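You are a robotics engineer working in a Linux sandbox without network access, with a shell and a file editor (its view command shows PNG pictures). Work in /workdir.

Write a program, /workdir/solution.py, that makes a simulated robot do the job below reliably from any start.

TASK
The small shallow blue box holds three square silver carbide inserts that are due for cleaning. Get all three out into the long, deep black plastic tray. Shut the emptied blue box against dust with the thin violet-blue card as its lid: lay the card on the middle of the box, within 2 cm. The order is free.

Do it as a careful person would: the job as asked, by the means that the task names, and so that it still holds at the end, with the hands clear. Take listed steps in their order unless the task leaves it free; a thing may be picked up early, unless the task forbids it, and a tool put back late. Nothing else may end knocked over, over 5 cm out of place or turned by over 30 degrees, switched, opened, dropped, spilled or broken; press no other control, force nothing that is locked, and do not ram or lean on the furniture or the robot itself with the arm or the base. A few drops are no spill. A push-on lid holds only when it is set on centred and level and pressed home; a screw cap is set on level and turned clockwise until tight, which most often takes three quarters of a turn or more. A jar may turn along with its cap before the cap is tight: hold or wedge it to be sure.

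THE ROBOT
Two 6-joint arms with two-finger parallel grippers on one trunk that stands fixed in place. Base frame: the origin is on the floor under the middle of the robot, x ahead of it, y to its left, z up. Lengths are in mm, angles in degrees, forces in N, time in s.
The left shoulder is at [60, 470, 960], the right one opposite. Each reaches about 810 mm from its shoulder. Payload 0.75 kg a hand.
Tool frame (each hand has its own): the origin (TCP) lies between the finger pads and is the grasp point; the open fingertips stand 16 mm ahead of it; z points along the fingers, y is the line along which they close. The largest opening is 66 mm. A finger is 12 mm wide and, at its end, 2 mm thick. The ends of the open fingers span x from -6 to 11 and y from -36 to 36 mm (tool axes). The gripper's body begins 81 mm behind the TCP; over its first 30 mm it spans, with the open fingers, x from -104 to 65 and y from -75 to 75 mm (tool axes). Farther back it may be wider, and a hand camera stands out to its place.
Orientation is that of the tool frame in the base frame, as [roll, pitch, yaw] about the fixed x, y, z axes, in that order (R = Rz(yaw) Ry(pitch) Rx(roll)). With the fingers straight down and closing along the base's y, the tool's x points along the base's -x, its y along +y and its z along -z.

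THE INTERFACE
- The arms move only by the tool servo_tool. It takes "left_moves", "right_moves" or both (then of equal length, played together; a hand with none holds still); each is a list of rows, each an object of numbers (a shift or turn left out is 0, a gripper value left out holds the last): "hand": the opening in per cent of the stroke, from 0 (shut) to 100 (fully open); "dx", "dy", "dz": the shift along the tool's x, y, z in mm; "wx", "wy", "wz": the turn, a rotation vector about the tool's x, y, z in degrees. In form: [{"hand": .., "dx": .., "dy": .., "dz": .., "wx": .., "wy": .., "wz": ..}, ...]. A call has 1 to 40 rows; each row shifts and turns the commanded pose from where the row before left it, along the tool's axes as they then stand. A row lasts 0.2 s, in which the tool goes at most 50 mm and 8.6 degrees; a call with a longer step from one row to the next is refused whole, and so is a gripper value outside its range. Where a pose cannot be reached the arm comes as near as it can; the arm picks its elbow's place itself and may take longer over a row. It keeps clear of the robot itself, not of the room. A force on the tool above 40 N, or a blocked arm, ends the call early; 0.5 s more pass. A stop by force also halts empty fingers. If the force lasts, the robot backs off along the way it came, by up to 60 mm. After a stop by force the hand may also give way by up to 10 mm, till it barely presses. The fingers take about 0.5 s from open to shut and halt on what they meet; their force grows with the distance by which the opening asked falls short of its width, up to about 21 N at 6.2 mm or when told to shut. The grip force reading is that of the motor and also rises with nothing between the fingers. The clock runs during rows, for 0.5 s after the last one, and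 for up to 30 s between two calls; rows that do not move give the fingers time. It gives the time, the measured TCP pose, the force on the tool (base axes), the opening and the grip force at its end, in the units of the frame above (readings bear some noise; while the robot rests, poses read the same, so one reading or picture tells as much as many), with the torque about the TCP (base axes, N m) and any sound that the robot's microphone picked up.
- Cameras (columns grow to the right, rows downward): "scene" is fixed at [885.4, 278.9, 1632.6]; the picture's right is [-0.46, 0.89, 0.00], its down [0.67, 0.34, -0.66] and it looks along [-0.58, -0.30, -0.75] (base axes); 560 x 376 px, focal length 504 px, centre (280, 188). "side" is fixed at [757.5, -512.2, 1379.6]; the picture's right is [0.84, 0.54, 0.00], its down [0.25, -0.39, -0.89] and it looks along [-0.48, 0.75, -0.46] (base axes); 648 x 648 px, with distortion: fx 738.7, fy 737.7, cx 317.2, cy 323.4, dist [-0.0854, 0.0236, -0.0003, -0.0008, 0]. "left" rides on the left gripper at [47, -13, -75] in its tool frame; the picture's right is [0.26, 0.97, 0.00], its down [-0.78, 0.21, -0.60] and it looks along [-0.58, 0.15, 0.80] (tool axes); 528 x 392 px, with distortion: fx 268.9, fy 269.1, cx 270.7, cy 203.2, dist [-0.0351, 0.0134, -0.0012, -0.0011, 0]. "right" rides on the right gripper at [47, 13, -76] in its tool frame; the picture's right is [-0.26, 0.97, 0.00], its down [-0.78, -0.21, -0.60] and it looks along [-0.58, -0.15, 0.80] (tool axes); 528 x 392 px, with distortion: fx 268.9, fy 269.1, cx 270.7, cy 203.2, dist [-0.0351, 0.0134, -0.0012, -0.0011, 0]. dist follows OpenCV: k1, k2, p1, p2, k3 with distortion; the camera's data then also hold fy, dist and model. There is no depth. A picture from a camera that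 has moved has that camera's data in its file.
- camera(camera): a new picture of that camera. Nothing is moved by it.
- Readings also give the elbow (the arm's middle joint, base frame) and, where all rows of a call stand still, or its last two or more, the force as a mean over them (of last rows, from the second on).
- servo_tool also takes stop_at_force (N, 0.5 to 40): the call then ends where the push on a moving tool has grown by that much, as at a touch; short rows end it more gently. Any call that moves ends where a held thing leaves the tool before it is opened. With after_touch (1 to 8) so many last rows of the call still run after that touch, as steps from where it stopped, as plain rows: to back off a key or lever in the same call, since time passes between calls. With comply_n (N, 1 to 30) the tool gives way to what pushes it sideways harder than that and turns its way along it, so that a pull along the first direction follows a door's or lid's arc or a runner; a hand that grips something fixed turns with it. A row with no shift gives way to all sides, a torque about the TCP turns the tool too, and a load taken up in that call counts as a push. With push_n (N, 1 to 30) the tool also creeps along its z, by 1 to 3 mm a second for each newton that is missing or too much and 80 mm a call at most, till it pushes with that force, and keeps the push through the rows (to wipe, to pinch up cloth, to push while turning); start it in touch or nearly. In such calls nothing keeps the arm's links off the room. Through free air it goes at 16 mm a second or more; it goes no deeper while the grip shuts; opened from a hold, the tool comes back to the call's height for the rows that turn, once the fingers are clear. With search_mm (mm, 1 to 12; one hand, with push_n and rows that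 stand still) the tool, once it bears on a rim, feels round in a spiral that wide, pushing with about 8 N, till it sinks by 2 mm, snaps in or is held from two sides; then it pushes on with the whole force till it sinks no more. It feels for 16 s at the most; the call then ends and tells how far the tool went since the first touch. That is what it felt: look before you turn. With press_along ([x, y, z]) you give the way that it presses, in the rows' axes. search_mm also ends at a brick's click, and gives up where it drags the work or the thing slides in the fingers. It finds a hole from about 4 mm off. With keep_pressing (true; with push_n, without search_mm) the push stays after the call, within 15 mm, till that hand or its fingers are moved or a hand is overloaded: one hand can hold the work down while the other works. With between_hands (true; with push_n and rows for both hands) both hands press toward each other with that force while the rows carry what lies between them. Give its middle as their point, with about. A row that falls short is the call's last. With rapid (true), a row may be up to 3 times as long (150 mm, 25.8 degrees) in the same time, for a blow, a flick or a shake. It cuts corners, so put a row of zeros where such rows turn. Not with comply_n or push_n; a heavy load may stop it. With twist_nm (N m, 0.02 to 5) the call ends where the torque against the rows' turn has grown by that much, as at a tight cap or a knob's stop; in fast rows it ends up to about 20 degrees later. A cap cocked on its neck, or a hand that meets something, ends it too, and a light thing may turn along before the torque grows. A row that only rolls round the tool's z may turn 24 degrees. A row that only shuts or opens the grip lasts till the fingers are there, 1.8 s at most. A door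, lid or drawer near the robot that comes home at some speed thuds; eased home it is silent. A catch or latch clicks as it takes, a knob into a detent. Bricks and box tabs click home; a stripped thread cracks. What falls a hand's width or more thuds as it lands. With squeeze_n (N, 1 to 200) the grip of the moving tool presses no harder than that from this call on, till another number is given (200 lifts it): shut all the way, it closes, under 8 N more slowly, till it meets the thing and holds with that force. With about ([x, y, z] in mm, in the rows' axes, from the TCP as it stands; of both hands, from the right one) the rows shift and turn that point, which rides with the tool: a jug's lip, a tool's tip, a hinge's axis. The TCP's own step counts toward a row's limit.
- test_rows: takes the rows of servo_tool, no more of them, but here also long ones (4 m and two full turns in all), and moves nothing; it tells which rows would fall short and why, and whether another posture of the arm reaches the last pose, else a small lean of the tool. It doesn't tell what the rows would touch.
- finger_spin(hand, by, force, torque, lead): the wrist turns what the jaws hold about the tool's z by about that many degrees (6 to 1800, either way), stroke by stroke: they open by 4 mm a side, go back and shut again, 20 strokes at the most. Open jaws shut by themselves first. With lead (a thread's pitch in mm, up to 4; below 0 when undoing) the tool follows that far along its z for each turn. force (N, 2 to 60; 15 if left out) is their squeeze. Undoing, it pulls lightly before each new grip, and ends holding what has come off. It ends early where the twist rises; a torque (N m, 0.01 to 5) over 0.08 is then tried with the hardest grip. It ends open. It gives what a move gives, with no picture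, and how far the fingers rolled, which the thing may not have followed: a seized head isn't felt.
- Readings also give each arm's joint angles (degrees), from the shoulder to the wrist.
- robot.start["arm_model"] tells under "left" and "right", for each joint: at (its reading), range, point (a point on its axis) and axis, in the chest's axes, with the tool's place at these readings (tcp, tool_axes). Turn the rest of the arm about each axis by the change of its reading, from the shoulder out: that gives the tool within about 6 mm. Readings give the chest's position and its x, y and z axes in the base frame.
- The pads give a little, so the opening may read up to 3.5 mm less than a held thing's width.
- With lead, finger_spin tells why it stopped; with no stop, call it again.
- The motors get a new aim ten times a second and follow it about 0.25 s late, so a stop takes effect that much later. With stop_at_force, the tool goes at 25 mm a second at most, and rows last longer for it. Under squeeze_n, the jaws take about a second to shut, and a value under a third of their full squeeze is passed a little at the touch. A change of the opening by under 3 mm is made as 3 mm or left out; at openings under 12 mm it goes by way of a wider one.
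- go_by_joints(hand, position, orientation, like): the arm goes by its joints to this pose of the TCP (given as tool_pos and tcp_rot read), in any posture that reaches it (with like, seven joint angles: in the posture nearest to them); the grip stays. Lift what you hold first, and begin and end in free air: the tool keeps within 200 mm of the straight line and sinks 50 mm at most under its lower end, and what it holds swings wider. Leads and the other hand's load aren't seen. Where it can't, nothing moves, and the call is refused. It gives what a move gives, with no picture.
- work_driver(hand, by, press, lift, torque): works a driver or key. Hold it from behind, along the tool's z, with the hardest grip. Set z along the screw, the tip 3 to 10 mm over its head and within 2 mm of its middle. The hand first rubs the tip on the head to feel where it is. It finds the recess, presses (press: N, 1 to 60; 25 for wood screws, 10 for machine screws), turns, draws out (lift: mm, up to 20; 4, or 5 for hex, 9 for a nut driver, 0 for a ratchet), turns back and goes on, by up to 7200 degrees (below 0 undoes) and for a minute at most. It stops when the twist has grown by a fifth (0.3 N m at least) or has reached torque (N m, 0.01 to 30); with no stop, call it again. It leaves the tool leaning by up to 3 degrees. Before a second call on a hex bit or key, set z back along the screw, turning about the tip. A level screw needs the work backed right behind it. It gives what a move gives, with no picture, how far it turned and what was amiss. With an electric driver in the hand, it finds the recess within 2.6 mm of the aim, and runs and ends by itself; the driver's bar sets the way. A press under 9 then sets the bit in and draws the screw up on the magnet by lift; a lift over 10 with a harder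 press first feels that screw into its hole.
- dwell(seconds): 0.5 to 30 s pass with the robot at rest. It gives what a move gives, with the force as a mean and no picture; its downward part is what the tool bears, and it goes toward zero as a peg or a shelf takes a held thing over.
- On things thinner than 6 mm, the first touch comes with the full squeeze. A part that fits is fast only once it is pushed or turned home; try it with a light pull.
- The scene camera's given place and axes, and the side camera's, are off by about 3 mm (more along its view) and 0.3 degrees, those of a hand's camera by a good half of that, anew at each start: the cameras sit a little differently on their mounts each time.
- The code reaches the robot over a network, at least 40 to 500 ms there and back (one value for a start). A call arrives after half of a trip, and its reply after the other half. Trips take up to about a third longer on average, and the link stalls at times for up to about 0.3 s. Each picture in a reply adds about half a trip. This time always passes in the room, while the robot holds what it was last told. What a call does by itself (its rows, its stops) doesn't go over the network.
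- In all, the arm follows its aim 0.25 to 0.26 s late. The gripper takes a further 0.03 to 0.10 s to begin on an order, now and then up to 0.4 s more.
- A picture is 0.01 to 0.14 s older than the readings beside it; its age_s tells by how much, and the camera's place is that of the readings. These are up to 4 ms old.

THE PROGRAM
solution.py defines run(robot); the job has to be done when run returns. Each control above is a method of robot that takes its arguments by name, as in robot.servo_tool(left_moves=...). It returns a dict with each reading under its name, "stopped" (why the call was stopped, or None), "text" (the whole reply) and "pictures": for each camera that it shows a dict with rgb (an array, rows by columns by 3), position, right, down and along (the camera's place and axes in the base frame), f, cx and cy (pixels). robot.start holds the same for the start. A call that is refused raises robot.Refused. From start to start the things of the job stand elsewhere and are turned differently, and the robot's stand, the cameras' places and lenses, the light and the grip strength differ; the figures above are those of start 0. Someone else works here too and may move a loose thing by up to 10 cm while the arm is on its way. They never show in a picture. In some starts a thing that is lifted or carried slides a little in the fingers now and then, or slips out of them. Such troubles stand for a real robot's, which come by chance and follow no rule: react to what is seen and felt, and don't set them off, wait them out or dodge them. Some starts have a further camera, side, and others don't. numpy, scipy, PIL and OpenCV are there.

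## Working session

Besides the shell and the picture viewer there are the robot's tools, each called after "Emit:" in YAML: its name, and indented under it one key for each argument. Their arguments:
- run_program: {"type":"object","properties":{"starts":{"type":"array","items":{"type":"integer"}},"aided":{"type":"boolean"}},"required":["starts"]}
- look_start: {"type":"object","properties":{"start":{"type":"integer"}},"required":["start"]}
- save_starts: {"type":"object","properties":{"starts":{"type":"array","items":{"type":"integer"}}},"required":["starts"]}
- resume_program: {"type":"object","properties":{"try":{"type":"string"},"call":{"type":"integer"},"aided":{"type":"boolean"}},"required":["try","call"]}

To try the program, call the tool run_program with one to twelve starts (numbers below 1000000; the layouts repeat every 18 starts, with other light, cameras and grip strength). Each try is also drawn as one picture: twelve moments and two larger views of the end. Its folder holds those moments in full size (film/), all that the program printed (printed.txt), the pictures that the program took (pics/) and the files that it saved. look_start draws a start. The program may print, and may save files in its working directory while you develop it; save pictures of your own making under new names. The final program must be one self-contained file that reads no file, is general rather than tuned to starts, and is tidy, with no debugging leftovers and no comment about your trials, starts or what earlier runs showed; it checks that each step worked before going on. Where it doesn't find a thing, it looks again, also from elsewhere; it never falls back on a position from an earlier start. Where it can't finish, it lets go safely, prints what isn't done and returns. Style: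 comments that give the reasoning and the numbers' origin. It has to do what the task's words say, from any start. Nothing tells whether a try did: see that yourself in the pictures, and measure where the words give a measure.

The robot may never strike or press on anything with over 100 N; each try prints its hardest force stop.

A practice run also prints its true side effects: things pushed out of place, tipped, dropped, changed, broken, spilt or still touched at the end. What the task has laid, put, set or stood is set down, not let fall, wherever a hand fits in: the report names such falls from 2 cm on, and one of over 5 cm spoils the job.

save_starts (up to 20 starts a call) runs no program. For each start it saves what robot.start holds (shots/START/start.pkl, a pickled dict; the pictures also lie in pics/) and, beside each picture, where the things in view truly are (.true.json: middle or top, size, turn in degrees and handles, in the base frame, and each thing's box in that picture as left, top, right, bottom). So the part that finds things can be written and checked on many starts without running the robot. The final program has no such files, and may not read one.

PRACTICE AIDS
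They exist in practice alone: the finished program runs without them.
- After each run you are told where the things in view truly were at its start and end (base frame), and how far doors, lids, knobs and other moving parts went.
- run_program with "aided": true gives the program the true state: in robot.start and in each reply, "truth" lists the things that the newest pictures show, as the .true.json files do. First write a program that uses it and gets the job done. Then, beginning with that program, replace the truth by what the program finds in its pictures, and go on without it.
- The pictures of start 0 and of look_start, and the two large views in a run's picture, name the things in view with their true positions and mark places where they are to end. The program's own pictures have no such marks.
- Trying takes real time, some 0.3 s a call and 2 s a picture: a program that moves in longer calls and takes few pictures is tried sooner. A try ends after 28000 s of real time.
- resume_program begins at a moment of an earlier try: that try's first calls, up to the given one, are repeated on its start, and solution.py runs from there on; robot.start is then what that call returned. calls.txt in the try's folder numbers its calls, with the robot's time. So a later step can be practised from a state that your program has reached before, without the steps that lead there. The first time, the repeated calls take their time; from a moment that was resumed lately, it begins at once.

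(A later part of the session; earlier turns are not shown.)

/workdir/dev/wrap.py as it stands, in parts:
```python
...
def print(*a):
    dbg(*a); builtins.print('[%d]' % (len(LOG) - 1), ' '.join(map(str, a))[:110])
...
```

Emit:
run_program:
  starts: [27,31]

```text
start 27: the program ran to its end; ended at 301 s after 201 calls; force stops 0; side effects: none; picture: runs/031_start27/film.png
truly, at the start (base frame, mm): carbide insert middle [390.0, 6.0, 885.0], turned -90.0 degrees; green wet grinder trough middle [510.0, 30.0, 914.0], turned 0.0 degrees; carbide insert middle [395.0, 45.0, 885.0], turned -90.0 degrees; carbide insert middle [390.0, 30.0, 885.0], turned -90.0 degrees; diamond hone card middle [481.0, 255.0, 882.0], turned -90.0 degrees; insert tray middle [390.0, 30.0, 888.0], turned -90.0 degrees; beech blank middle [424.0, -230.0, 900.0], turned -85.0 degrees; wax tin lid middle [554.0, -250.0, 916.0], turned -90.0 degrees; polishing block middle [634.0, 140.0, 896.0], turned -5.0 degrees; wax tin middle [554.0, -250.0, 899.0], turned -90.0 degrees; sanding block middle [634.0, -150.0, 895.0], turned -5.0 degrees
truly, at the end (base frame, mm): carbide insert middle [516.0, 39.0, 885.0], turned 91.0 degrees; green wet grinder trough middle [504.0, 30.0, 914.0], turned 0.0 degrees; carbide insert middle [515.0, 69.0, 885.0], turned 4.0 degrees; carbide insert middle [513.0, 102.0, 885.0], turned -90.0 degrees; diamond hone card middle [390.0, 27.0, 898.0], turned -90.0 degrees; insert tray middle [390.0, 27.0, 888.0], turned -90.0 degrees; beech blank middle [424.0, -230.0, 900.0], turned -85.0 degrees; wax tin lid middle [554.0, -250.0, 916.0], turned -90.0 degrees; wax tin middle [554.0, -250.0, 899.0], turned -90.0 degrees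; worn carbide insert middle [629.0, 470.0, 954.0], turned -108.0 degrees; insert screw middle [629.0, 470.0, 951.0], turned -90.0 degrees; wooden mallet middle [544.0, -410.0, 910.0], turned 2.0 degrees; helical cutterhead middle [629.0, 480.0, 923.0], turned -90.0 degrees
[56] Trying again: a move didn't finish: stopped in row 5 (left hand): the held thing left the tool; the commanded 
[201] The inserts lie in the tray and the card lies on the box.

start 31: the program ran to its end; ended at 188 s after 142 calls; force stops 0; side effects: none; picture: runs/031_start31/film.png
truly, at the start (base frame, mm): carbide insert middle [390.0, 6.0, 885.0], turned -90.0 degrees; green wet grinder trough middle [510.0, 43.0, 914.0], turned -2.0 degrees; carbide insert middle [395.0, 45.0, 885.0], turned -90.0 degrees; carbide insert middle [390.0, 30.0, 885.0], turned -90.0 degrees; diamond hone card middle [399.0, 181.0, 882.0], turned -90.0 degrees; insert tray middle [390.0, 30.0, 888.0], turned -90.0 degrees; beech blank middle [424.0, -230.0, 900.0], turned -85.0 degrees; wooden mallet middle [544.0, -410.0, 910.0], turned 2.0 degrees; wax tin lid middle [554.0, -250.0, 916.0], turned -90.0 degrees; wax tin middle [554.0, -250.0, 899.0], turned -90.0 degrees; polishing block middle [634.0, 140.0, 896.0], turned -5.0 degrees
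truly, at the end (base frame, mm): carbide insert middle [518.0, 114.0, 885.0], turned -91.0 degrees; green wet grinder trough middle [508.0, 42.0, 914.0], turned -1.0 degrees; carbide insert middle [517.0, 81.0, 885.0], turned -90.0 degrees; carbide insert middle [478.0, 30.0, 885.0], turned -84.0 degrees; diamond hone card middle [388.0, 29.0, 898.0], turned -90.0 degrees; insert tray middle [388.0, 29.0, 888.0], turned -90.0 degrees; beech blank middle [424.0, -230.0, 900.0], turned -85.0 degrees; wax tin lid middle [554.0, -250.0, 916.0], turned -90.0 degrees; wax tin middle [554.0, -250.0, 899.0], turned -90.0 degrees; wooden mallet middle [544.0, -410.0, 910.0], turned 2.0 degrees; helical cutterhead middle [629.0, 480.0, 923.0], turned -90.0 degrees
[57] Trying again: a move didn't finish: stopped in row 7 (left hand): the held thing left the tool; the commanded 
[142] The inserts lie in the tray and the card lies on the box.
```

View /workdir/runs/031_start27/film.png

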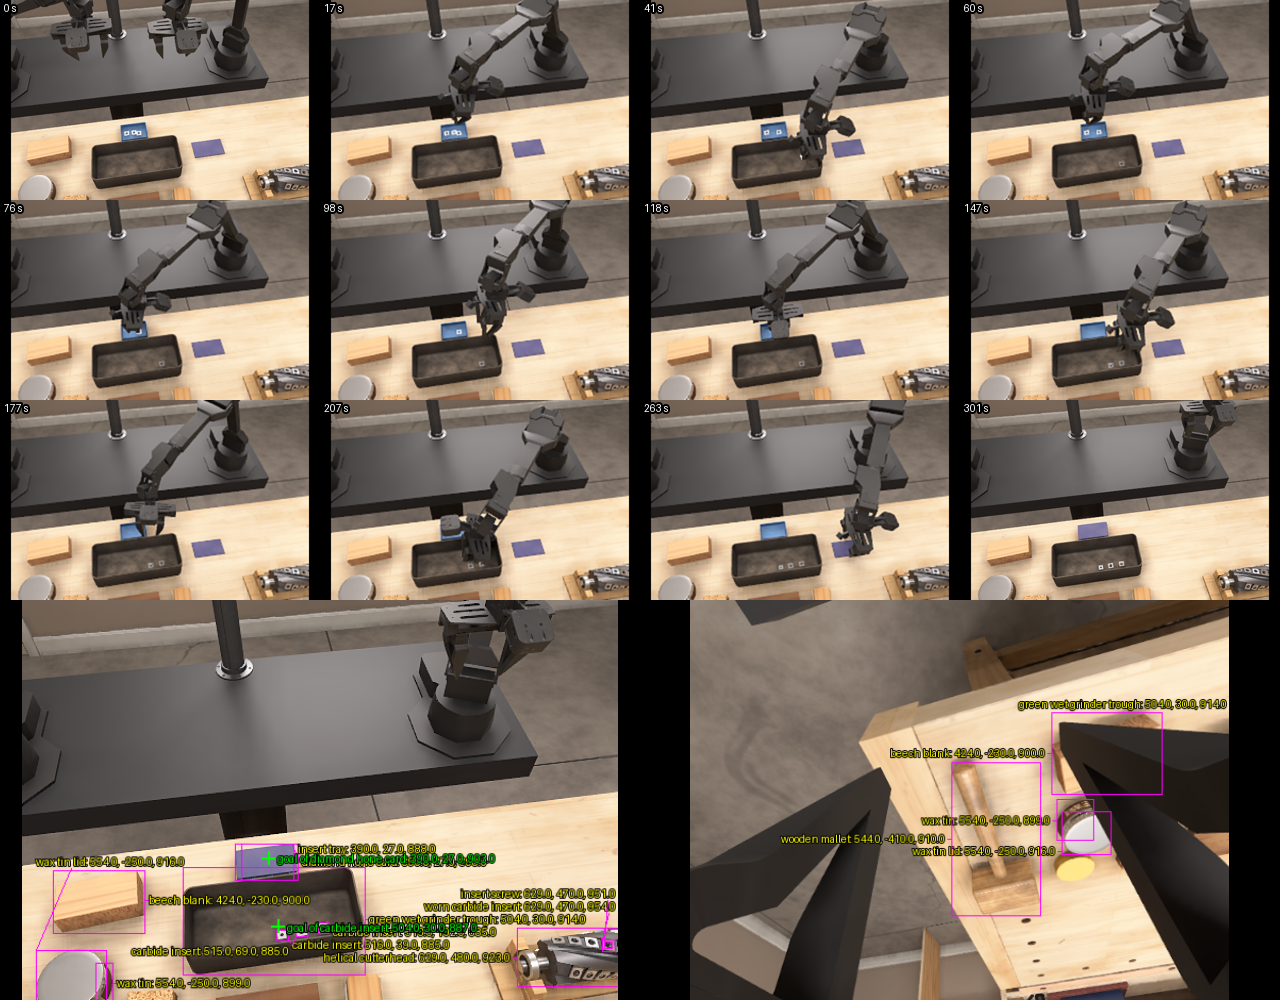

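```bash
cd /workdir && cat dev/show.sh; cat dev/calls.py | head -40; grep -v "cand\|scale\|lower z" runs/031_start27/dbg.txt | cut -c1-190 | head -150
```

```text
#!/bin/bash
# brief view of a run's print-out
for d in "$@"; do echo "=== $d"; f=$d/dbg.txt; [ -f $f ] || f=$d/printed.txt; grep -v -E 'cand |lower z|  fit |hover|scale|lid err|in hand' $f | cut -c1-170; done
# calls.py run side from to [from to ...]
import pickle,sys,numpy as np
log=pickle.load(open(sys.argv[1]+'/log.pkl','rb')); s=sys.argv[2]
v=list(map(int,sys.argv[3:]))
for a,b in zip(v[::2],v[1::2]):
    for i in range(a,b):
        n,c,r=log[i]
        if n=='servo':
            rows,k=c; opts={k:v for k,v in k.items() if 'moves' not in k}
            print(i,len(rows),rows[0].get('hand') and round(rows[0]['hand']),opts,'pos',np.round(r[s+'_tool_pos'],1),'op',r[s+'_opening'],'gf',r[s+'_grip_force'],'F',r[s+'_ft_force'],r['stopped'] and r['stopped'][:60])
        else: print(i,n)
    print()
[4] survey tray at (511.2, 25.2, 880.0), turned -88.5 0.9
[4] survey box at (392.0, 24.0, 880.0), turned -91.5 0.77
[4] survey card at (480.6, 248.4, 880.0), turned -90.0 0.78
[6]     fit box at (390.0, 29.1, 878.5), turned -91.9 0.92/1.00 [-1.1  1.7  0. ]
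[8]     tray tray at (510.8, 32.6, 878.5), turned -91.7 0.97 wrong 0.00
[8]     in tray [] 0
[10]     fit box at (389.9, 29.1, 878.9), turned -91.9 0.95/1.00 [-1.2  1.7  0. ]
[10] take insert at (390.2, 29.2, 882.9), turned 87.6 hold(op 23 turn 180 lean 10 roll 0 shift [1.4 0. ] up 0 cost 0.3 short 0.0 None)
[13]     fit box at (388.3, 28.8, 877.6), turned -92.3 0.71/1.00 [-1.6  1.9 -0. ]
[13]   hover 30 err [ 2.7 -0.2  3. ]
[15]     fit box at (388.4, 28.6, 877.8), turned -92.4 0.66/1.00 [-1.6  2.1 -0. ]
[15]   hover 7 err [ 0.8 -0.2 -1.3]
[20]     fit box at (388.0, 28.7, 877.6), turned -92.5 0.65/1.00 [-1.6  2.  -0. ]
[20]   down: off [-0.3  0.4 -1.2] tilt [0.6 0.4 0. ]
[21]   grip 14.1 [388.1  27.9 883.8]
[23] drop hold(op 22 turn 0 lean 10 roll 7 shift [-70.  -8.] up 0 cost 1.5 short 0.0 None) [520.8 102.3 880.7]
[26]     tray tray at (505.0, 29.8, 877.6), turned -91.8 0.97 wrong 0.00
[26]     in tray [] 0
[38]     tray tray at (506.0, 28.6, 877.6), turned -91.6 0.79 wrong 0.04
[38]     in tray [insert at (512.6, 101.5, 881.6), turned -1.2] 1
[40]     fit box at (386.0, 28.8, 878.9), turned -91.9 0.95/1.00 [-1.4  2.1  0. ]
[40] take insert at (385.2, 4.9, 882.9), turned -1.9 hold(op 23 turn 270 lean 10 roll 0 shift [1.4 0. ] up 0 cost 0.3 short 0.0 None)
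[44]     fit box at (386.1, 30.5, 877.2), turned -92.0 0.62/0.97 [-1.  2.  0.]
[44]   hover 30 err [-0.6 -1.6  1.5]
[46]     fit box at (386.1, 30.2, 877.5), turned -92.4 0.58/0.93 [-0.7  2.   0. ]
[46]   hover 7 err [0.3 0.  1.4]
[52]     fit box at (386.3, 30.1, 877.3), turned -92.5 0.57/0.91 [-0.8  2.2  0. ]
[52]   down: off [-0.8  0.3 -1.3] tilt [0.3 0.5 0. ]
[53]   grip 14.1 [385.3   5.3 883.6]
[55]    STOPPED 55 stopped in row 5 (left hand): the held thing left the tool; the commanded pose is now the measured one
[56] Trying again: a move didn't finish: stopped in row 5 (left hand): the held thing left the tool; the commanded pose is now the measured one
[61]     fit box at (384.4, 30.3, 879.0), turned -92.0 0.95/1.00 [-1.   2.2  0. ]
[63]     tray tray at (506.7, 29.3, 879.0), turned -91.3 0.97 wrong 0.02
[63]     in tray [insert at (513.9, 101.3, 883.0), turned 87.9] 1
[65]     fit box at (384.4, 29.7, 879.0), turned -92.0 0.93/1.00 [-1.1  2.2  0. ]
[67]     tray tray at (505.4, 30.7, 879.0), turned -91.5 0.94 wrong 0.04
[67]     in tray [insert at (511.7, 102.5, 883.0), turned -1.0] 1
[69]     tray tray at (504.7, 29.3, 879.0), turned -91.3 0.89 wrong 0.02
[69]     in tray [insert at (515.1, 100.8, 883.0), turned 87.8] 1
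[71]     tray tray at (505.4, 30.3, 879.0), turned -91.6 0.96 wrong 0.04
[71]     in tray [insert at (511.8, 102.2, 883.0), turned -1.0] 1
[71] take insert at (390.1, 45.2, 883.0), turned -2.2 hold(op 23 turn 180 lean -5 roll 0 shift [-0.7  0. ] up 0 cost 0.9 short 0.0 None)
[76]     fit box at (385.7, 30.2, 879.2), turned -92.2 0.82/0.97 [-0.7  1.5  0. ]
[76]   hover 30 err [-0.2 -1.7  0.1]
[78]     fit box at (385.0, 29.5, 878.9), turned -92.5 0.67/0.97 [-0.8  1.6  0. ]
[78]   hover 7 err [0.9 0.3 0.5]
[83]     fit box at (385.3, 29.4, 879.0), turned -92.5 0.65/0.96 [-0.8  1.5  0. ]
[83]   down: off [-0.3  1.3 -1.3] tilt [0.3 0.4 0. ]
[84]   grip 14.4 [393.   46.3 884.6]
[86] drop hold(op 22 turn 0 lean 15 roll 7 shift [-40.  -8.] up 0 cost 3.1 short 0.0 None) [514.5  70.1 881.6]
[89]     tray tray at (504.7, 29.4, 879.0), turned -91.2 0.97 wrong 0.00
[89]     in tray [] 1
[103]     tray tray at (504.6, 29.5, 879.0), turned -91.3 0.90 wrong 0.05
[103]     in tray [insert at (512.5, 102.7, 883.0), turned -1.1, insert at (512.9, 69.3, 883.0), turned 2.4] 2
[105]     fit box at (386.2, 28.1, 879.0), turned -92.0 0.93/1.00 [-0.9  1.7  0. ]
[107]     tray tray at (503.9, 30.0, 879.0), turned -91.3 0.84 wrong 0.06
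[107]     in tray [insert at (511.4, 102.8, 883.0), turned -1.0, insert at (511.8, 69.5, 883.0), turned 2.4] 2
[109]     tray tray at (502.0, 29.9, 879.0), turned -91.2 0.89 wrong 0.04
[109]     in tray [insert at (515.5, 68.2, 883.0), turned 2.4, insert at (515.1, 102.1, 883.0), turned 88.6] 2
[111]     tray tray at (503.5, 31.1, 879.0), turned -91.2 0.98 wrong 0.06
[111]     in tray [insert at (511.4, 102.9, 883.0), turned -0.9, insert at (511.9, 69.6, 883.0), turned 2.5] 2
[113]     tray tray at (504.5, 28.4, 879.0), turned -91.2 0.98 wrong 0.05
[113]     in tray [insert at (513.9, 68.6, 883.0), turned 2.6, insert at (513.5, 102.2, 883.0), turned 0.1] 2
[119]     tray tray at (504.9, 28.2, 879.0), turned -91.3 0.89 wrong 0.05
[119]     fit box at (385.0, 30.0, 876.9), turned -91.7 0.90/1.00 [-1.   1.3  0. ]
[119] take insert at (440.0, 71.8, 876.9), turned 76.7 hold(op 23 turn 90 lean -25 roll 0 shift [0.4 0. ] up 0 cost 5.9 short 0.8 tray)
[122]   hover 30 err [-2.8  4.8  1.1]
[124]   hover 30 err [-1.5 -0.5 -0.5]
[126]   hover 7 err [-0.6  0.5  0.5]
[133]   down: off [-0.3  0.3 -5.3] tilt [ 2.5 -0.6  0. ]
[134]   grip 13.8 [445.8  69.3 884.5]
[136] drop hold(op 22 turn 180 lean -25 roll -7 shift [10.  8.] up 0 cost 3.5 short 0.0 None) [513.1  38.  882.4]
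[139]     tray tray at (504.9, 23.7, 876.9), turned -92.3 0.96 wrong 0.08
[139]     in tray [insert at (514.2, 68.4, 880.9), turned 0.9] 2
[154]     tray tray at (504.8, 26.7, 876.9), turned -91.9 0.98 wrong 0.07
[154]     in tray [insert at (516.7, 38.2, 880.9), turned -0.2, insert at (516.5, 68.2, 880.9), turned 2.5, insert at (516.4, 102.3, 880.9), turned 87.8] 3
[156]     fit box at (386.8, 27.8, 879.1), turned -92.0 0.95/1.00 [-1.   1.5  0. ]
[158]     tray tray at (504.9, 28.0, 879.1), turned -92.0 0.90 wrong 0.09
[158]     in tray [insert at (514.3, 38.4, 883.1), turned -0.6, insert at (514.1, 101.4, 883.1), turned 87.6, insert at (514.3, 68.0, 883.1), turned 1.9] 3
[160]     fit card at (481.3, 256.8, 877.0), turned -92.0 0.90/1.00 [-1.8  1.5 -0. ]
[162]     fit box at (386.1, 27.2, 879.0), turned -91.9 0.95/1.00 [-1.5  1.6 -0. ]
[162] card plan (hold(op 64 turn 0 lean 5 roll 0 shift [0.5 0. ] up 0 cost 0.4 short 0.0 None), hold(op 61 turn 0 lean 5 roll 0 shift [0.5 0. ] up 0 cost 0.3 short 0.0 None))
[162] take card at (481.3, 256.8, 877.0), turned -92.0 hold(op 64 turn 0 lean 5 roll 0 shift [0.5 0. ] up 0 cost 0.4 short 0.0 None)
[165]     fit card at (480.0, 254.9, 877.8), turned -92.7 0.91/1.00 [-2.2  1.7 -0. ]
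[165]   hover 30 err [ 1.5  1.6 -0.4]
[168]     fit card at (480.4, 254.5, 877.6), turned -92.9 0.93/1.00 [-2.3  1.6 -0. ]
[168]   hover 7 err [-1.1  1.  -1. ]
[173]     fit card at (480.6, 254.6, 877.8), turned -92.9 0.94/1.00 [-2.3  1.5 -0. ]
[173]   down: off [-1.1  2.  -1.4] tilt [0.5 0.6 0. ]
[174]   STALL 65.3 [478.5 255.4 879.7]
[175]   STALL 58.9 [478.6 255.4 879.8]
[176]   grip 53.8 [478.5 255.4 879.9]
[177] route [array([388. , 171.4, 910. ]), array([386.1,  26.7, 910. ])] hold(op 61 turn 0 lean 5 roll 0 shift [0.5 0. ] up 0 cost 0.8 short 0.0 None)
[182]     box below box at (456.1, 21.2, 879.0), turned -75.9 -0.02
[183]     in hand card at (385.2, 25.8, 905.2), turned -91.9 1.0 vs card at (385.2, 26.9, 906.5), turned -92.1 [0.7 0.3 0. ]
[184]   lid err [-0.3 -0.5 12.3] [-4.3  0.5  0. ]
[185]     in hand card at (385.7, 26.7, 907.1), turned -91.5 1.0 vs card at (385.9, 27.8, 908.6), turned -91.7 [0.6 0.6 0. ]
[187]   lid err [0.6 0.2 7.8] [-4.4  0.8  0. ]
[197]    DESYNC [-0.1  0.4 -2.7  0.1  1.5  0.1]
[200]     at box card at (390.6, 23.8, 898.8), turned -92.1 0.91/0.82 [5.8 1.1 0. ]
[200] lid card at (390.6, 23.8, 898.8), turned -92.1 box at (390.1, 25.2, 879.0), turned -94.9 0.01
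[201] The inserts lie in the tray and the card lies on the box.
```

```bash
cd /workdir && python3 dev/calls.py runs/031_start27 left 176 201; sed -n 185,205p runs/031_start27/calls.txt | cut -c1-200; grep -n "\[19[0-9]\]\|\[18[5-9]\]" runs/031_start27/dbg.txt | cut -c1-160; cat dev/pic.py
```

```text
176 6 None {} pos [478.9 259.5 895.6] op 53.8 gf 5.2 F [-3.7, 3.3, 1.8] None
177 6 None {} pos [480.2 260.2 927.4] op 53.8 gf 5.7 F [-1.8, -0.4, -10.4] None
178 10 None {} pos [388.6 176.5 925.6] op 53.8 gf 5.2 F [15.0, -12.7, -1.0] None
179 12 None {} pos [385.3  30.6 922.6] op 53.8 gf 5.3 F [-16.0, 20.9, -4.7] None
180 camera
181 camera
182 camera
183 camera
184 3 None {} pos [386.1  31.4 924.7] op 53.8 gf 5.2 F [-16.9, 20.7, -4.2] None
185 camera
186 3 None {} pos [386.7  33.2 916.4] op 53.8 gf 5.3 F [-1.5, 1.0, 3.8] None
187 3 None {} pos [387.3  32.1 920.4] op 53.8 gf 5.1 F [6.0, -9.8, -3.8] None
188 3 None {} pos [387.6  31.8 912.2] op 53.8 gf 5.6 F [-15.3, 21.7, 1.6] None
189 3 None {} pos [388.1  31.3 912.1] op 53.8 gf 5.2 F [-0.2, 0.2, 8.7] None
190 3 None {} pos [388.2  31.1 911.8] op 53.8 gf 5.1 F [4.2, -4.3, 11.6] None
191 3 None {} pos [388.1  31.1 911.9] op 53.8 gf 5.3 F [-12.3, 17.6, 3.6] None
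192 3 None {} pos [388.1  31.1 911.8] op 53.8 gf 5.5 F [-3.3, 5.8, 9.2] None
193 3 None {} pos [388.5  30.8 911.6] op 53.8 gf 4.6 F [4.6, -6.9, 15.0] None
194 3 None {} pos [388.5  30.7 911.7] op 53.8 gf 5.2 F [3.2, -6.0, 11.3] None
195 4 92 {} pos [388.   30.2 911.7] op 60.5 gf 0.0 F [3.3, -5.6, 11.8] None
196 5 None {} pos [388.1  31.6 928.6] op 60.5 gf 0.0 F [-1.5, 0.7, -8.2] None
197 6 None {} pos [388.9  36.  982.5] op 60.5 gf 0.1 F [-16.4, 20.3, -9.8] None
198 go_by_joints
199 4 100 {} pos [371.6  27.5 992.5] op 65.6 gf 0.0 F [15.9, -22.7, 5.3] None
200 camera

185 277.1 s camera
186 278.5 s servo_tool
187 279.8 s servo_tool
188 281.1 s servo_tool
189 282.4 s servo_tool
190 283.7 s servo_tool
191 284.9 s servo_tool
192 286.2 s servo_tool
193 287.5 s servo_tool
194 288.8 s servo_tool
195 290.2 s servo_tool
196 291.9 s servo_tool
197 293.7 s servo_tool
198 294.6 s go_by_joints
199 296.4 s servo_tool
200 296.5 s camera
201 300.9 s servo_tool
234:[185]     in hand card at (385.7, 26.7, 907.1), turned -91.5 1.0 vs card at (385.9, 27.8, 908.6), turned -91.7 [0.6 0.6 0. ]
235:[187]   lid err [0.6 0.2 7.8] [-4.4  0.8  0. ]
236:[188]       lower z-floor -0.4 [387.1  27.9] lag 1.02 -0.06
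237:[189]       lower z-floor -0.5 [387.6  27.3] lag 0.15 0.16
238:[190]       lower z-floor -0.8 [387.8  27.1] lag 0.36 0.36
239:[191]       lower z-floor -0.7 [387.7  27.1] lag 0.57 0.59
240:[192]       lower z-floor -0.8 [387.7  27.1] lag 0.78 0.80
241:[193]       lower z-floor -1.0 [388.1  26.8] lag 0.99 0.93
242:[197]    DESYNC [-0.1  0.4 -2.7  0.1  1.5  0.1]
# pic.py run idx idx ... : montage of the pictures at these log indices
import sys,pickle,cv2,numpy as np
sys.path.insert(0,'/workdir/dev'); from mont import mont
log=pickle.load(open(sys.argv[1]+'/log.pkl','rb')); ims=[]
for a in sys.argv[2:]:
    i=int(a); n,c,r=log[i]
    while n!='camera': i+=1; n,c,r=log[i]
    im=np.ascontiguousarray(r['pictures'][c]['rgb'][...,::-1]); cv2.putText(im,'%d %s'%(i,c),(5,18),0,0.55,(0,255,255),1); ims.append(im)
mont(ims,'/tmp/m.png',min(3,len(ims)),(392,528))
```

```bash
cd /workdir && python3 - <<'E'
import pickle,numpy as np
log=pickle.load(open('runs/031_start27/log.pkl','rb'))
for i in range(176,201):
    n,c,r=log[i]
    if n=='servo': print(i,r['left_joint angles'],r['left_tool_pos'],r['left_tcp_rot'],r['left_ft_force'], [ {k:round(v,1) for k,v in row.items()} for row in c[0]][:1] if i in(186,187,197) else '')
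    else: print(i,n,c if n=='camera' else '')
E
ls runs/031_start27/film runs/031_start27/pics | head -40
```

```text
176 [26.0, 25.8, 0.0, 85.6, 1.8, 67.1, 112.1] [478.9, 259.5, 895.6] [-179.2, -2.1, -93.1] [-3.7, 3.3, 1.8] 
177 [25.8, 23.9, 0.0, 82.2, 1.8, 72.4, 112.1] [480.2, 260.2, 927.4] [-179.2, -2.2, -93.1] [-1.8, -0.4, -10.4] 
178 [41.3, 18.0, 0.0, 91.9, 1.1, 67.4, 128.6] [388.6, 176.5, 925.6] [-178.6, -2.5, -92.3] [15.0, -12.7, -1.0] 
179 [53.4, 39.9, 0.0, 55.8, 0.4, 81.3, 141.1] [385.3, 30.6, 922.6] [-178.4, -2.5, -92.2] [-16.0, 20.9, -4.7] 
180 camera left
181 camera scene
182 camera side
183 camera left
184 [53.1, 40.3, 0.0, 54.7, 0.6, 82.7, 141.3] [386.1, 31.4, 924.7] [-179.0, -2.2, -91.8] [-16.9, 20.7, -4.2] 
185 camera left
186 [53.0, 40.7, 0.0, 55.5, 0.5, 81.9, 140.7] [386.7, 33.2, 916.4] [-179.2, -1.7, -92.2] [-1.5, 1.0, 3.8] [{'dx': -3.6, 'dy': 1.3, 'dz': 12.8, 'wx': -0.5, 'wy': -0.6, 'wz': 0.6}]
187 [52.9, 40.7, 0.0, 54.8, 0.8, 82.5, 140.7] [387.3, 32.1, 920.4] [-179.3, -2.0, -92.2] [6.0, -9.8, -3.8] [{'dx': 4.7, 'dy': -2.0, 'dz': -28.7, 'wx': 1.6, 'wy': 2.5, 'wz': -0.0}]
188 [52.9, 41.8, 0.0, 54.4, 0.8, 82.6, 140.7] [387.6, 31.8, 912.2] [-179.8, -1.4, -92.2] [-15.3, 21.7, 1.6] 
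189 [52.9, 41.8, 0.0, 54.3, 0.8, 82.4, 140.7] [388.1, 31.3, 912.1] [-179.7, -1.6, -92.2] [-0.2, 0.2, 8.7] 
190 [52.9, 41.8, 0.0, 54.4, 0.7, 82.2, 140.7] [388.2, 31.1, 911.8] [-179.6, -1.6, -92.2] [4.2, -4.3, 11.6] 
191 [53.0, 41.9, 0.0, 54.3, 0.7, 82.3, 140.7] [388.1, 31.1, 911.9] [-179.6, -1.6, -92.2] [-12.3, 17.6, 3.6] 
192 [53.0, 41.9, 0.0, 54.2, 0.7, 82.4, 140.7] [388.1, 31.1, 911.8] [-179.6, -1.6, -92.2] [-3.3, 5.8, 9.2] 
193 [53.0, 41.9, 0.0, 54.3, 0.7, 82.2, 140.7] [388.5, 30.8, 911.6] [-179.5, -1.6, -92.2] [4.6, -6.9, 15.0] 
194 [52.9, 41.9, 0.0, 54.3, 0.8, 82.1, 140.6] [388.5, 30.7, 911.7] [-179.5, -1.7, -92.2] [3.2, -6.0, 11.3] 
195 [52.9, 41.9, 0.0, 54.3, 0.9, 82.2, 140.6] [388.0, 30.2, 911.7] [-179.7, -1.8, -92.2] [3.3, -5.6, 11.8] 
196 [52.9, 41.5, 0.0, 51.7, 0.8, 85.4, 140.5] [388.1, 31.6, 928.6] [-179.8, -1.5, -92.3] [-1.5, 0.7, -8.2] 
197 [52.6, 41.1, 0.0, 42.2, 0.8, 95.4, 140.7] [388.9, 36.0, 982.5] [-179.7, -1.5, -91.9] [-16.4, 20.3, -9.8] [{'dx': -0.9, 'dy': -0.2, 'dz': -12.3, 'wx': -0.1, 'wy': -0.2, 'wz': -0.1}]
198 go_by_joints 
199 [55.8, 30.8, 0.0, 59.0, -2.7, 79.7, 146.1] [371.6, 27.5, 992.5] [-171.8, -7.2, -90.4] [15.9, -22.7, 5.3] 
200 camera left
runs/031_start27/film:
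00_0s.png
01_17s.png
02_41s.png
03_60s.png
04_76s.png
05_98s.png
06_118s.png
07_147s.png
08_177s.png
09_207s.png
10_263s.png
11_301s.png

runs/031_start27/pics:
000_left.json
000_left.png
000_right.json
000_right.png
000_scene.json
000_scene.png
000_side.json
000_side.png
003_scene.json
003_scene.png
004_side.json
004_side.png
007_left.json
007_left.png
009_left.json
009_left.png
011_left.json
011_left.png
015_left.json
015_left.png
017_left.json
017_left.png
023_left.json
023_left.png
031_left.json
```

```bash
cd /workdir && python3 - <<'E'
import cv2,glob,numpy as np
fs=sorted(glob.glob('runs/031_start27/film/*.png'))
for f in fs:
    im=cv2.imread(f)
    g=im.max(2).astype(float)
    h,w=g.shape
    # lower-left rim of the tray
    col=g[int(h*0.80):int(h*0.99),int(w*0.36):int(w*0.40)].mean(1)
    d=np.diff(col); k=d.argmax(); ww=np.maximum(d[k-2:k+3],0)
    print(f[-12:],im.shape,round(k+ (ww*np.arange(-2,3)).sum()/ww.sum(),2))
E
```

```text
lm/00_0s.png (400, 640, 3) 51.35
m/01_17s.png (400, 640, 3) 50.92
m/02_41s.png (400, 640, 3) 50.92
m/03_60s.png (400, 640, 3) 49.06
m/04_76s.png (400, 640, 3) 49.06
m/05_98s.png (400, 640, 3) 49.05
/06_118s.png (400, 640, 3) 49.06
/07_147s.png (400, 640, 3) 47.27
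/08_177s.png (400, 640, 3) 47.27
/09_207s.png (400, 640, 3) 48.87
/10_263s.png (400, 640, 3) 46.98
/11_301s.png (400, 640, 3) 47.48
```

```bash
cd /workdir && python3 - <<'E'
import pickle,numpy as np
log=pickle.load(open('runs/031_start27/log.pkl','rb'))
for i in list(range(23,39))+list(range(88,104)):
    n,c,r=log[i]
    if n=='servo': print(i,len(c[0]),r['t'],r['left_joint angles'],r['left_tool_pos'],r['left_tcp_rot'],r['left_ft_force'],r['left_opening'])
    else: print(i,n,c if n=='camera' else '')
E
grep -n "^\[\(2[6-9]\|3[0-8]\)\]" runs/031_start27/dbg.txt | cut -c1-160 | grep -v "cand\|scale"
```

```text
23 6 33.1 [50.7, 33.2, 0.0, 55.9, 4.2, 84.5, 138.1] [388.0, 45.6, 985.3] [-178.9, -7.5, -92.6] [-0.8, 1.4, -9.7] 14.1
24 7 35.4 [43.1, 34.7, 0.0, 56.1, 6.5, 65.9, 128.8] [483.5, 46.5, 986.4] [-165.5, -19.5, -95.3] [-15.4, 13.6, -1.8] 14.1
25 7 37.5 [37.2, 36.9, 0.0, 49.6, 2.0, 81.7, 125.1] [508.3, 121.5, 987.0] [-171.5, -8.3, -92.6] [-22.4, 16.7, -7.2] 14.1
26 camera left
27 3 39.5 [37.8, 36.5, 0.0, 51.9, 1.7, 79.4, 125.6] [505.7, 117.5, 978.9] [-171.0, -8.4, -92.6] [23.1, -17.9, 4.4] 14.1
28 5 41.2 [38.0, 39.0, 0.0, 54.5, 1.7, 74.2, 125.5] [511.1, 110.1, 942.2] [-170.9, -8.5, -92.8] [2.7, -0.9, 5.6] 14.1
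29 5 42.9 [38.3, 41.4, 0.0, 56.4, 1.7, 70.0, 125.5] [513.4, 104.2, 910.0] [-171.0, -8.4, -93.0] [3.6, 0.2, 5.9] 14.1
30 3 44.6 [38.4, 42.1, 0.0, 56.8, 1.5, 69.7, 125.6] [512.3, 105.3, 900.2] [-171.6, -7.7, -92.9] [-14.4, 11.4, 2.0] 14.1
31 3 45.9 [38.4, 42.2, 0.0, 56.8, 1.5, 69.7, 125.6] [512.3, 105.3, 900.1] [-171.6, -7.7, -92.9] [-2.8, 2.6, 7.1] 14.1
32 3 47.2 [38.4, 42.2, 0.0, 56.8, 1.5, 69.6, 125.6] [512.4, 105.2, 899.9] [-171.6, -7.7, -92.9] [2.6, -2.2, 10.9] 14.1
33 3 48.4 [38.4, 42.1, 0.0, 56.9, 1.5, 69.5, 125.6] [512.5, 105.2, 899.8] [-171.5, -7.8, -92.9] [15.0, -11.2, 13.3] 14.1
34 4 50.1 [38.4, 42.0, 0.0, 56.9, 1.4, 69.4, 125.8] [512.7, 105.1, 900.6] [-171.4, -7.8, -92.9] [-1.7, 1.9, 4.6] 22.1
35 5 51.8 [38.2, 41.2, 0.0, 55.3, 1.6, 72.3, 125.3] [511.5, 107.3, 915.9] [-171.8, -7.7, -93.1] [-1.2, 0.8, -8.2] 22.1
36 7 53.8 [37.7, 37.3, 0.0, 49.4, 1.4, 82.4, 125.5] [505.0, 119.4, 984.2] [-171.9, -7.5, -92.7] [-2.2, 2.0, -9.2] 22.1
37 4 55.3 [42.2, 25.0, 0.0, 63.9, -3.2, 72.4, 131.8] [470.6, 112.0, 1023.8] [-163.7, -9.8, -92.3] [18.9, -17.0, 6.0] 65.9
38 camera left
88 17 128.6 [37.7, 36.7, 0.0, 50.9, 6.5, 77.5, 125.0] [503.9, 99.3, 986.3] [-171.4, -13.8, -93.1] [8.0, -6.6, 6.6] 14.1
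89 camera left
90 3 130.6 [38.0, 36.7, 0.0, 51.7, 6.7, 76.2, 125.7] [503.0, 95.4, 982.2] [-171.4, -14.4, -92.6] [2.3, -0.9, 5.0] 14.1
91 6 132.5 [38.7, 40.0, 0.0, 53.7, 6.4, 70.9, 125.9] [508.0, 83.9, 940.9] [-171.2, -14.2, -92.5] [4.0, -2.3, 6.5] 14.1
92 5 134.1 [39.2, 43.0, 0.0, 54.2, 6.4, 67.4, 126.0] [511.5, 75.6, 909.5] [-171.2, -14.1, -92.6] [1.7, -0.8, 5.2] 14.1
93 3 135.9 [39.2, 44.0, 0.0, 54.3, 6.2, 67.3, 126.2] [510.6, 76.5, 899.3] [-172.0, -13.4, -92.2] [-18.0, 16.6, 1.3] 14.1
94 3 137.2 [39.2, 44.0, 0.0, 54.2, 6.2, 67.3, 126.2] [510.7, 76.5, 899.3] [-172.0, -13.4, -92.2] [-2.8, 2.7, 8.1] 14.1
95 3 138.4 [39.2, 44.0, 0.0, 54.3, 6.3, 67.0, 126.2] [511.3, 75.7, 899.0] [-171.8, -13.6, -92.3] [13.0, -9.1, 15.0] 14.4
96 3 139.7 [39.2, 44.0, 0.0, 54.2, 6.2, 67.1, 126.4] [511.2, 75.7, 899.1] [-171.8, -13.6, -92.1] [-18.4, 16.5, 5.7] 14.1
97 3 141.0 [39.2, 44.1, 0.0, 54.2, 6.2, 67.1, 126.4] [511.3, 75.7, 899.0] [-171.8, -13.5, -92.1] [-6.2, 5.3, 9.2] 14.1
98 3 142.2 [39.2, 44.2, 0.0, 54.0, 6.4, 67.4, 126.1] [511.1, 75.8, 899.1] [-172.1, -13.6, -92.2] [-16.1, 14.4, 2.4] 14.1
99 4 143.7 [39.1, 44.2, 0.0, 53.9, 6.4, 67.4, 126.1] [511.8, 76.0, 899.4] [-172.0, -13.6, -92.2] [-4.1, 4.6, 7.3] 22.1
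100 5 145.3 [39.0, 43.3, 0.0, 52.5, 6.4, 70.3, 126.1] [509.5, 79.0, 914.0] [-172.6, -13.2, -92.2] [-1.2, 0.3, -8.2] 22.1
101 7 147.4 [37.9, 38.3, 0.0, 48.7, 6.3, 79.8, 126.1] [502.7, 98.2, 981.3] [-173.0, -12.8, -92.1] [-1.1, 0.8, -9.9] 22.1
102 4 148.9 [44.3, 25.6, 0.0, 63.8, -2.3, 69.3, 134.6] [463.3, 87.5, 1022.7] [-162.8, -13.1, -92.0] [20.0, -18.2, 5.5] 65.9
103 camera left
45:[26]     tray tray at (505.0, 29.8, 877.6), turned -91.8 0.97 wrong 0.00
46:[26]     in tray [] 0
47:[30]       lower z-floor 1.2 [513.8  99.8] lag 1.29 0.55
48:[31]       lower z-floor 1.1 [513.8  99.8] lag 0.75 0.74
49:[32]       lower z-floor 0.9 [513.9  99.7] lag 0.94 0.89
50:[38]     tray tray at (506.0, 28.6, 877.6), turned -91.6 0.79 wrong 0.04
53:[38]     in tray [insert at (512.6, 101.5, 881.6), turned -1.2] 1
```

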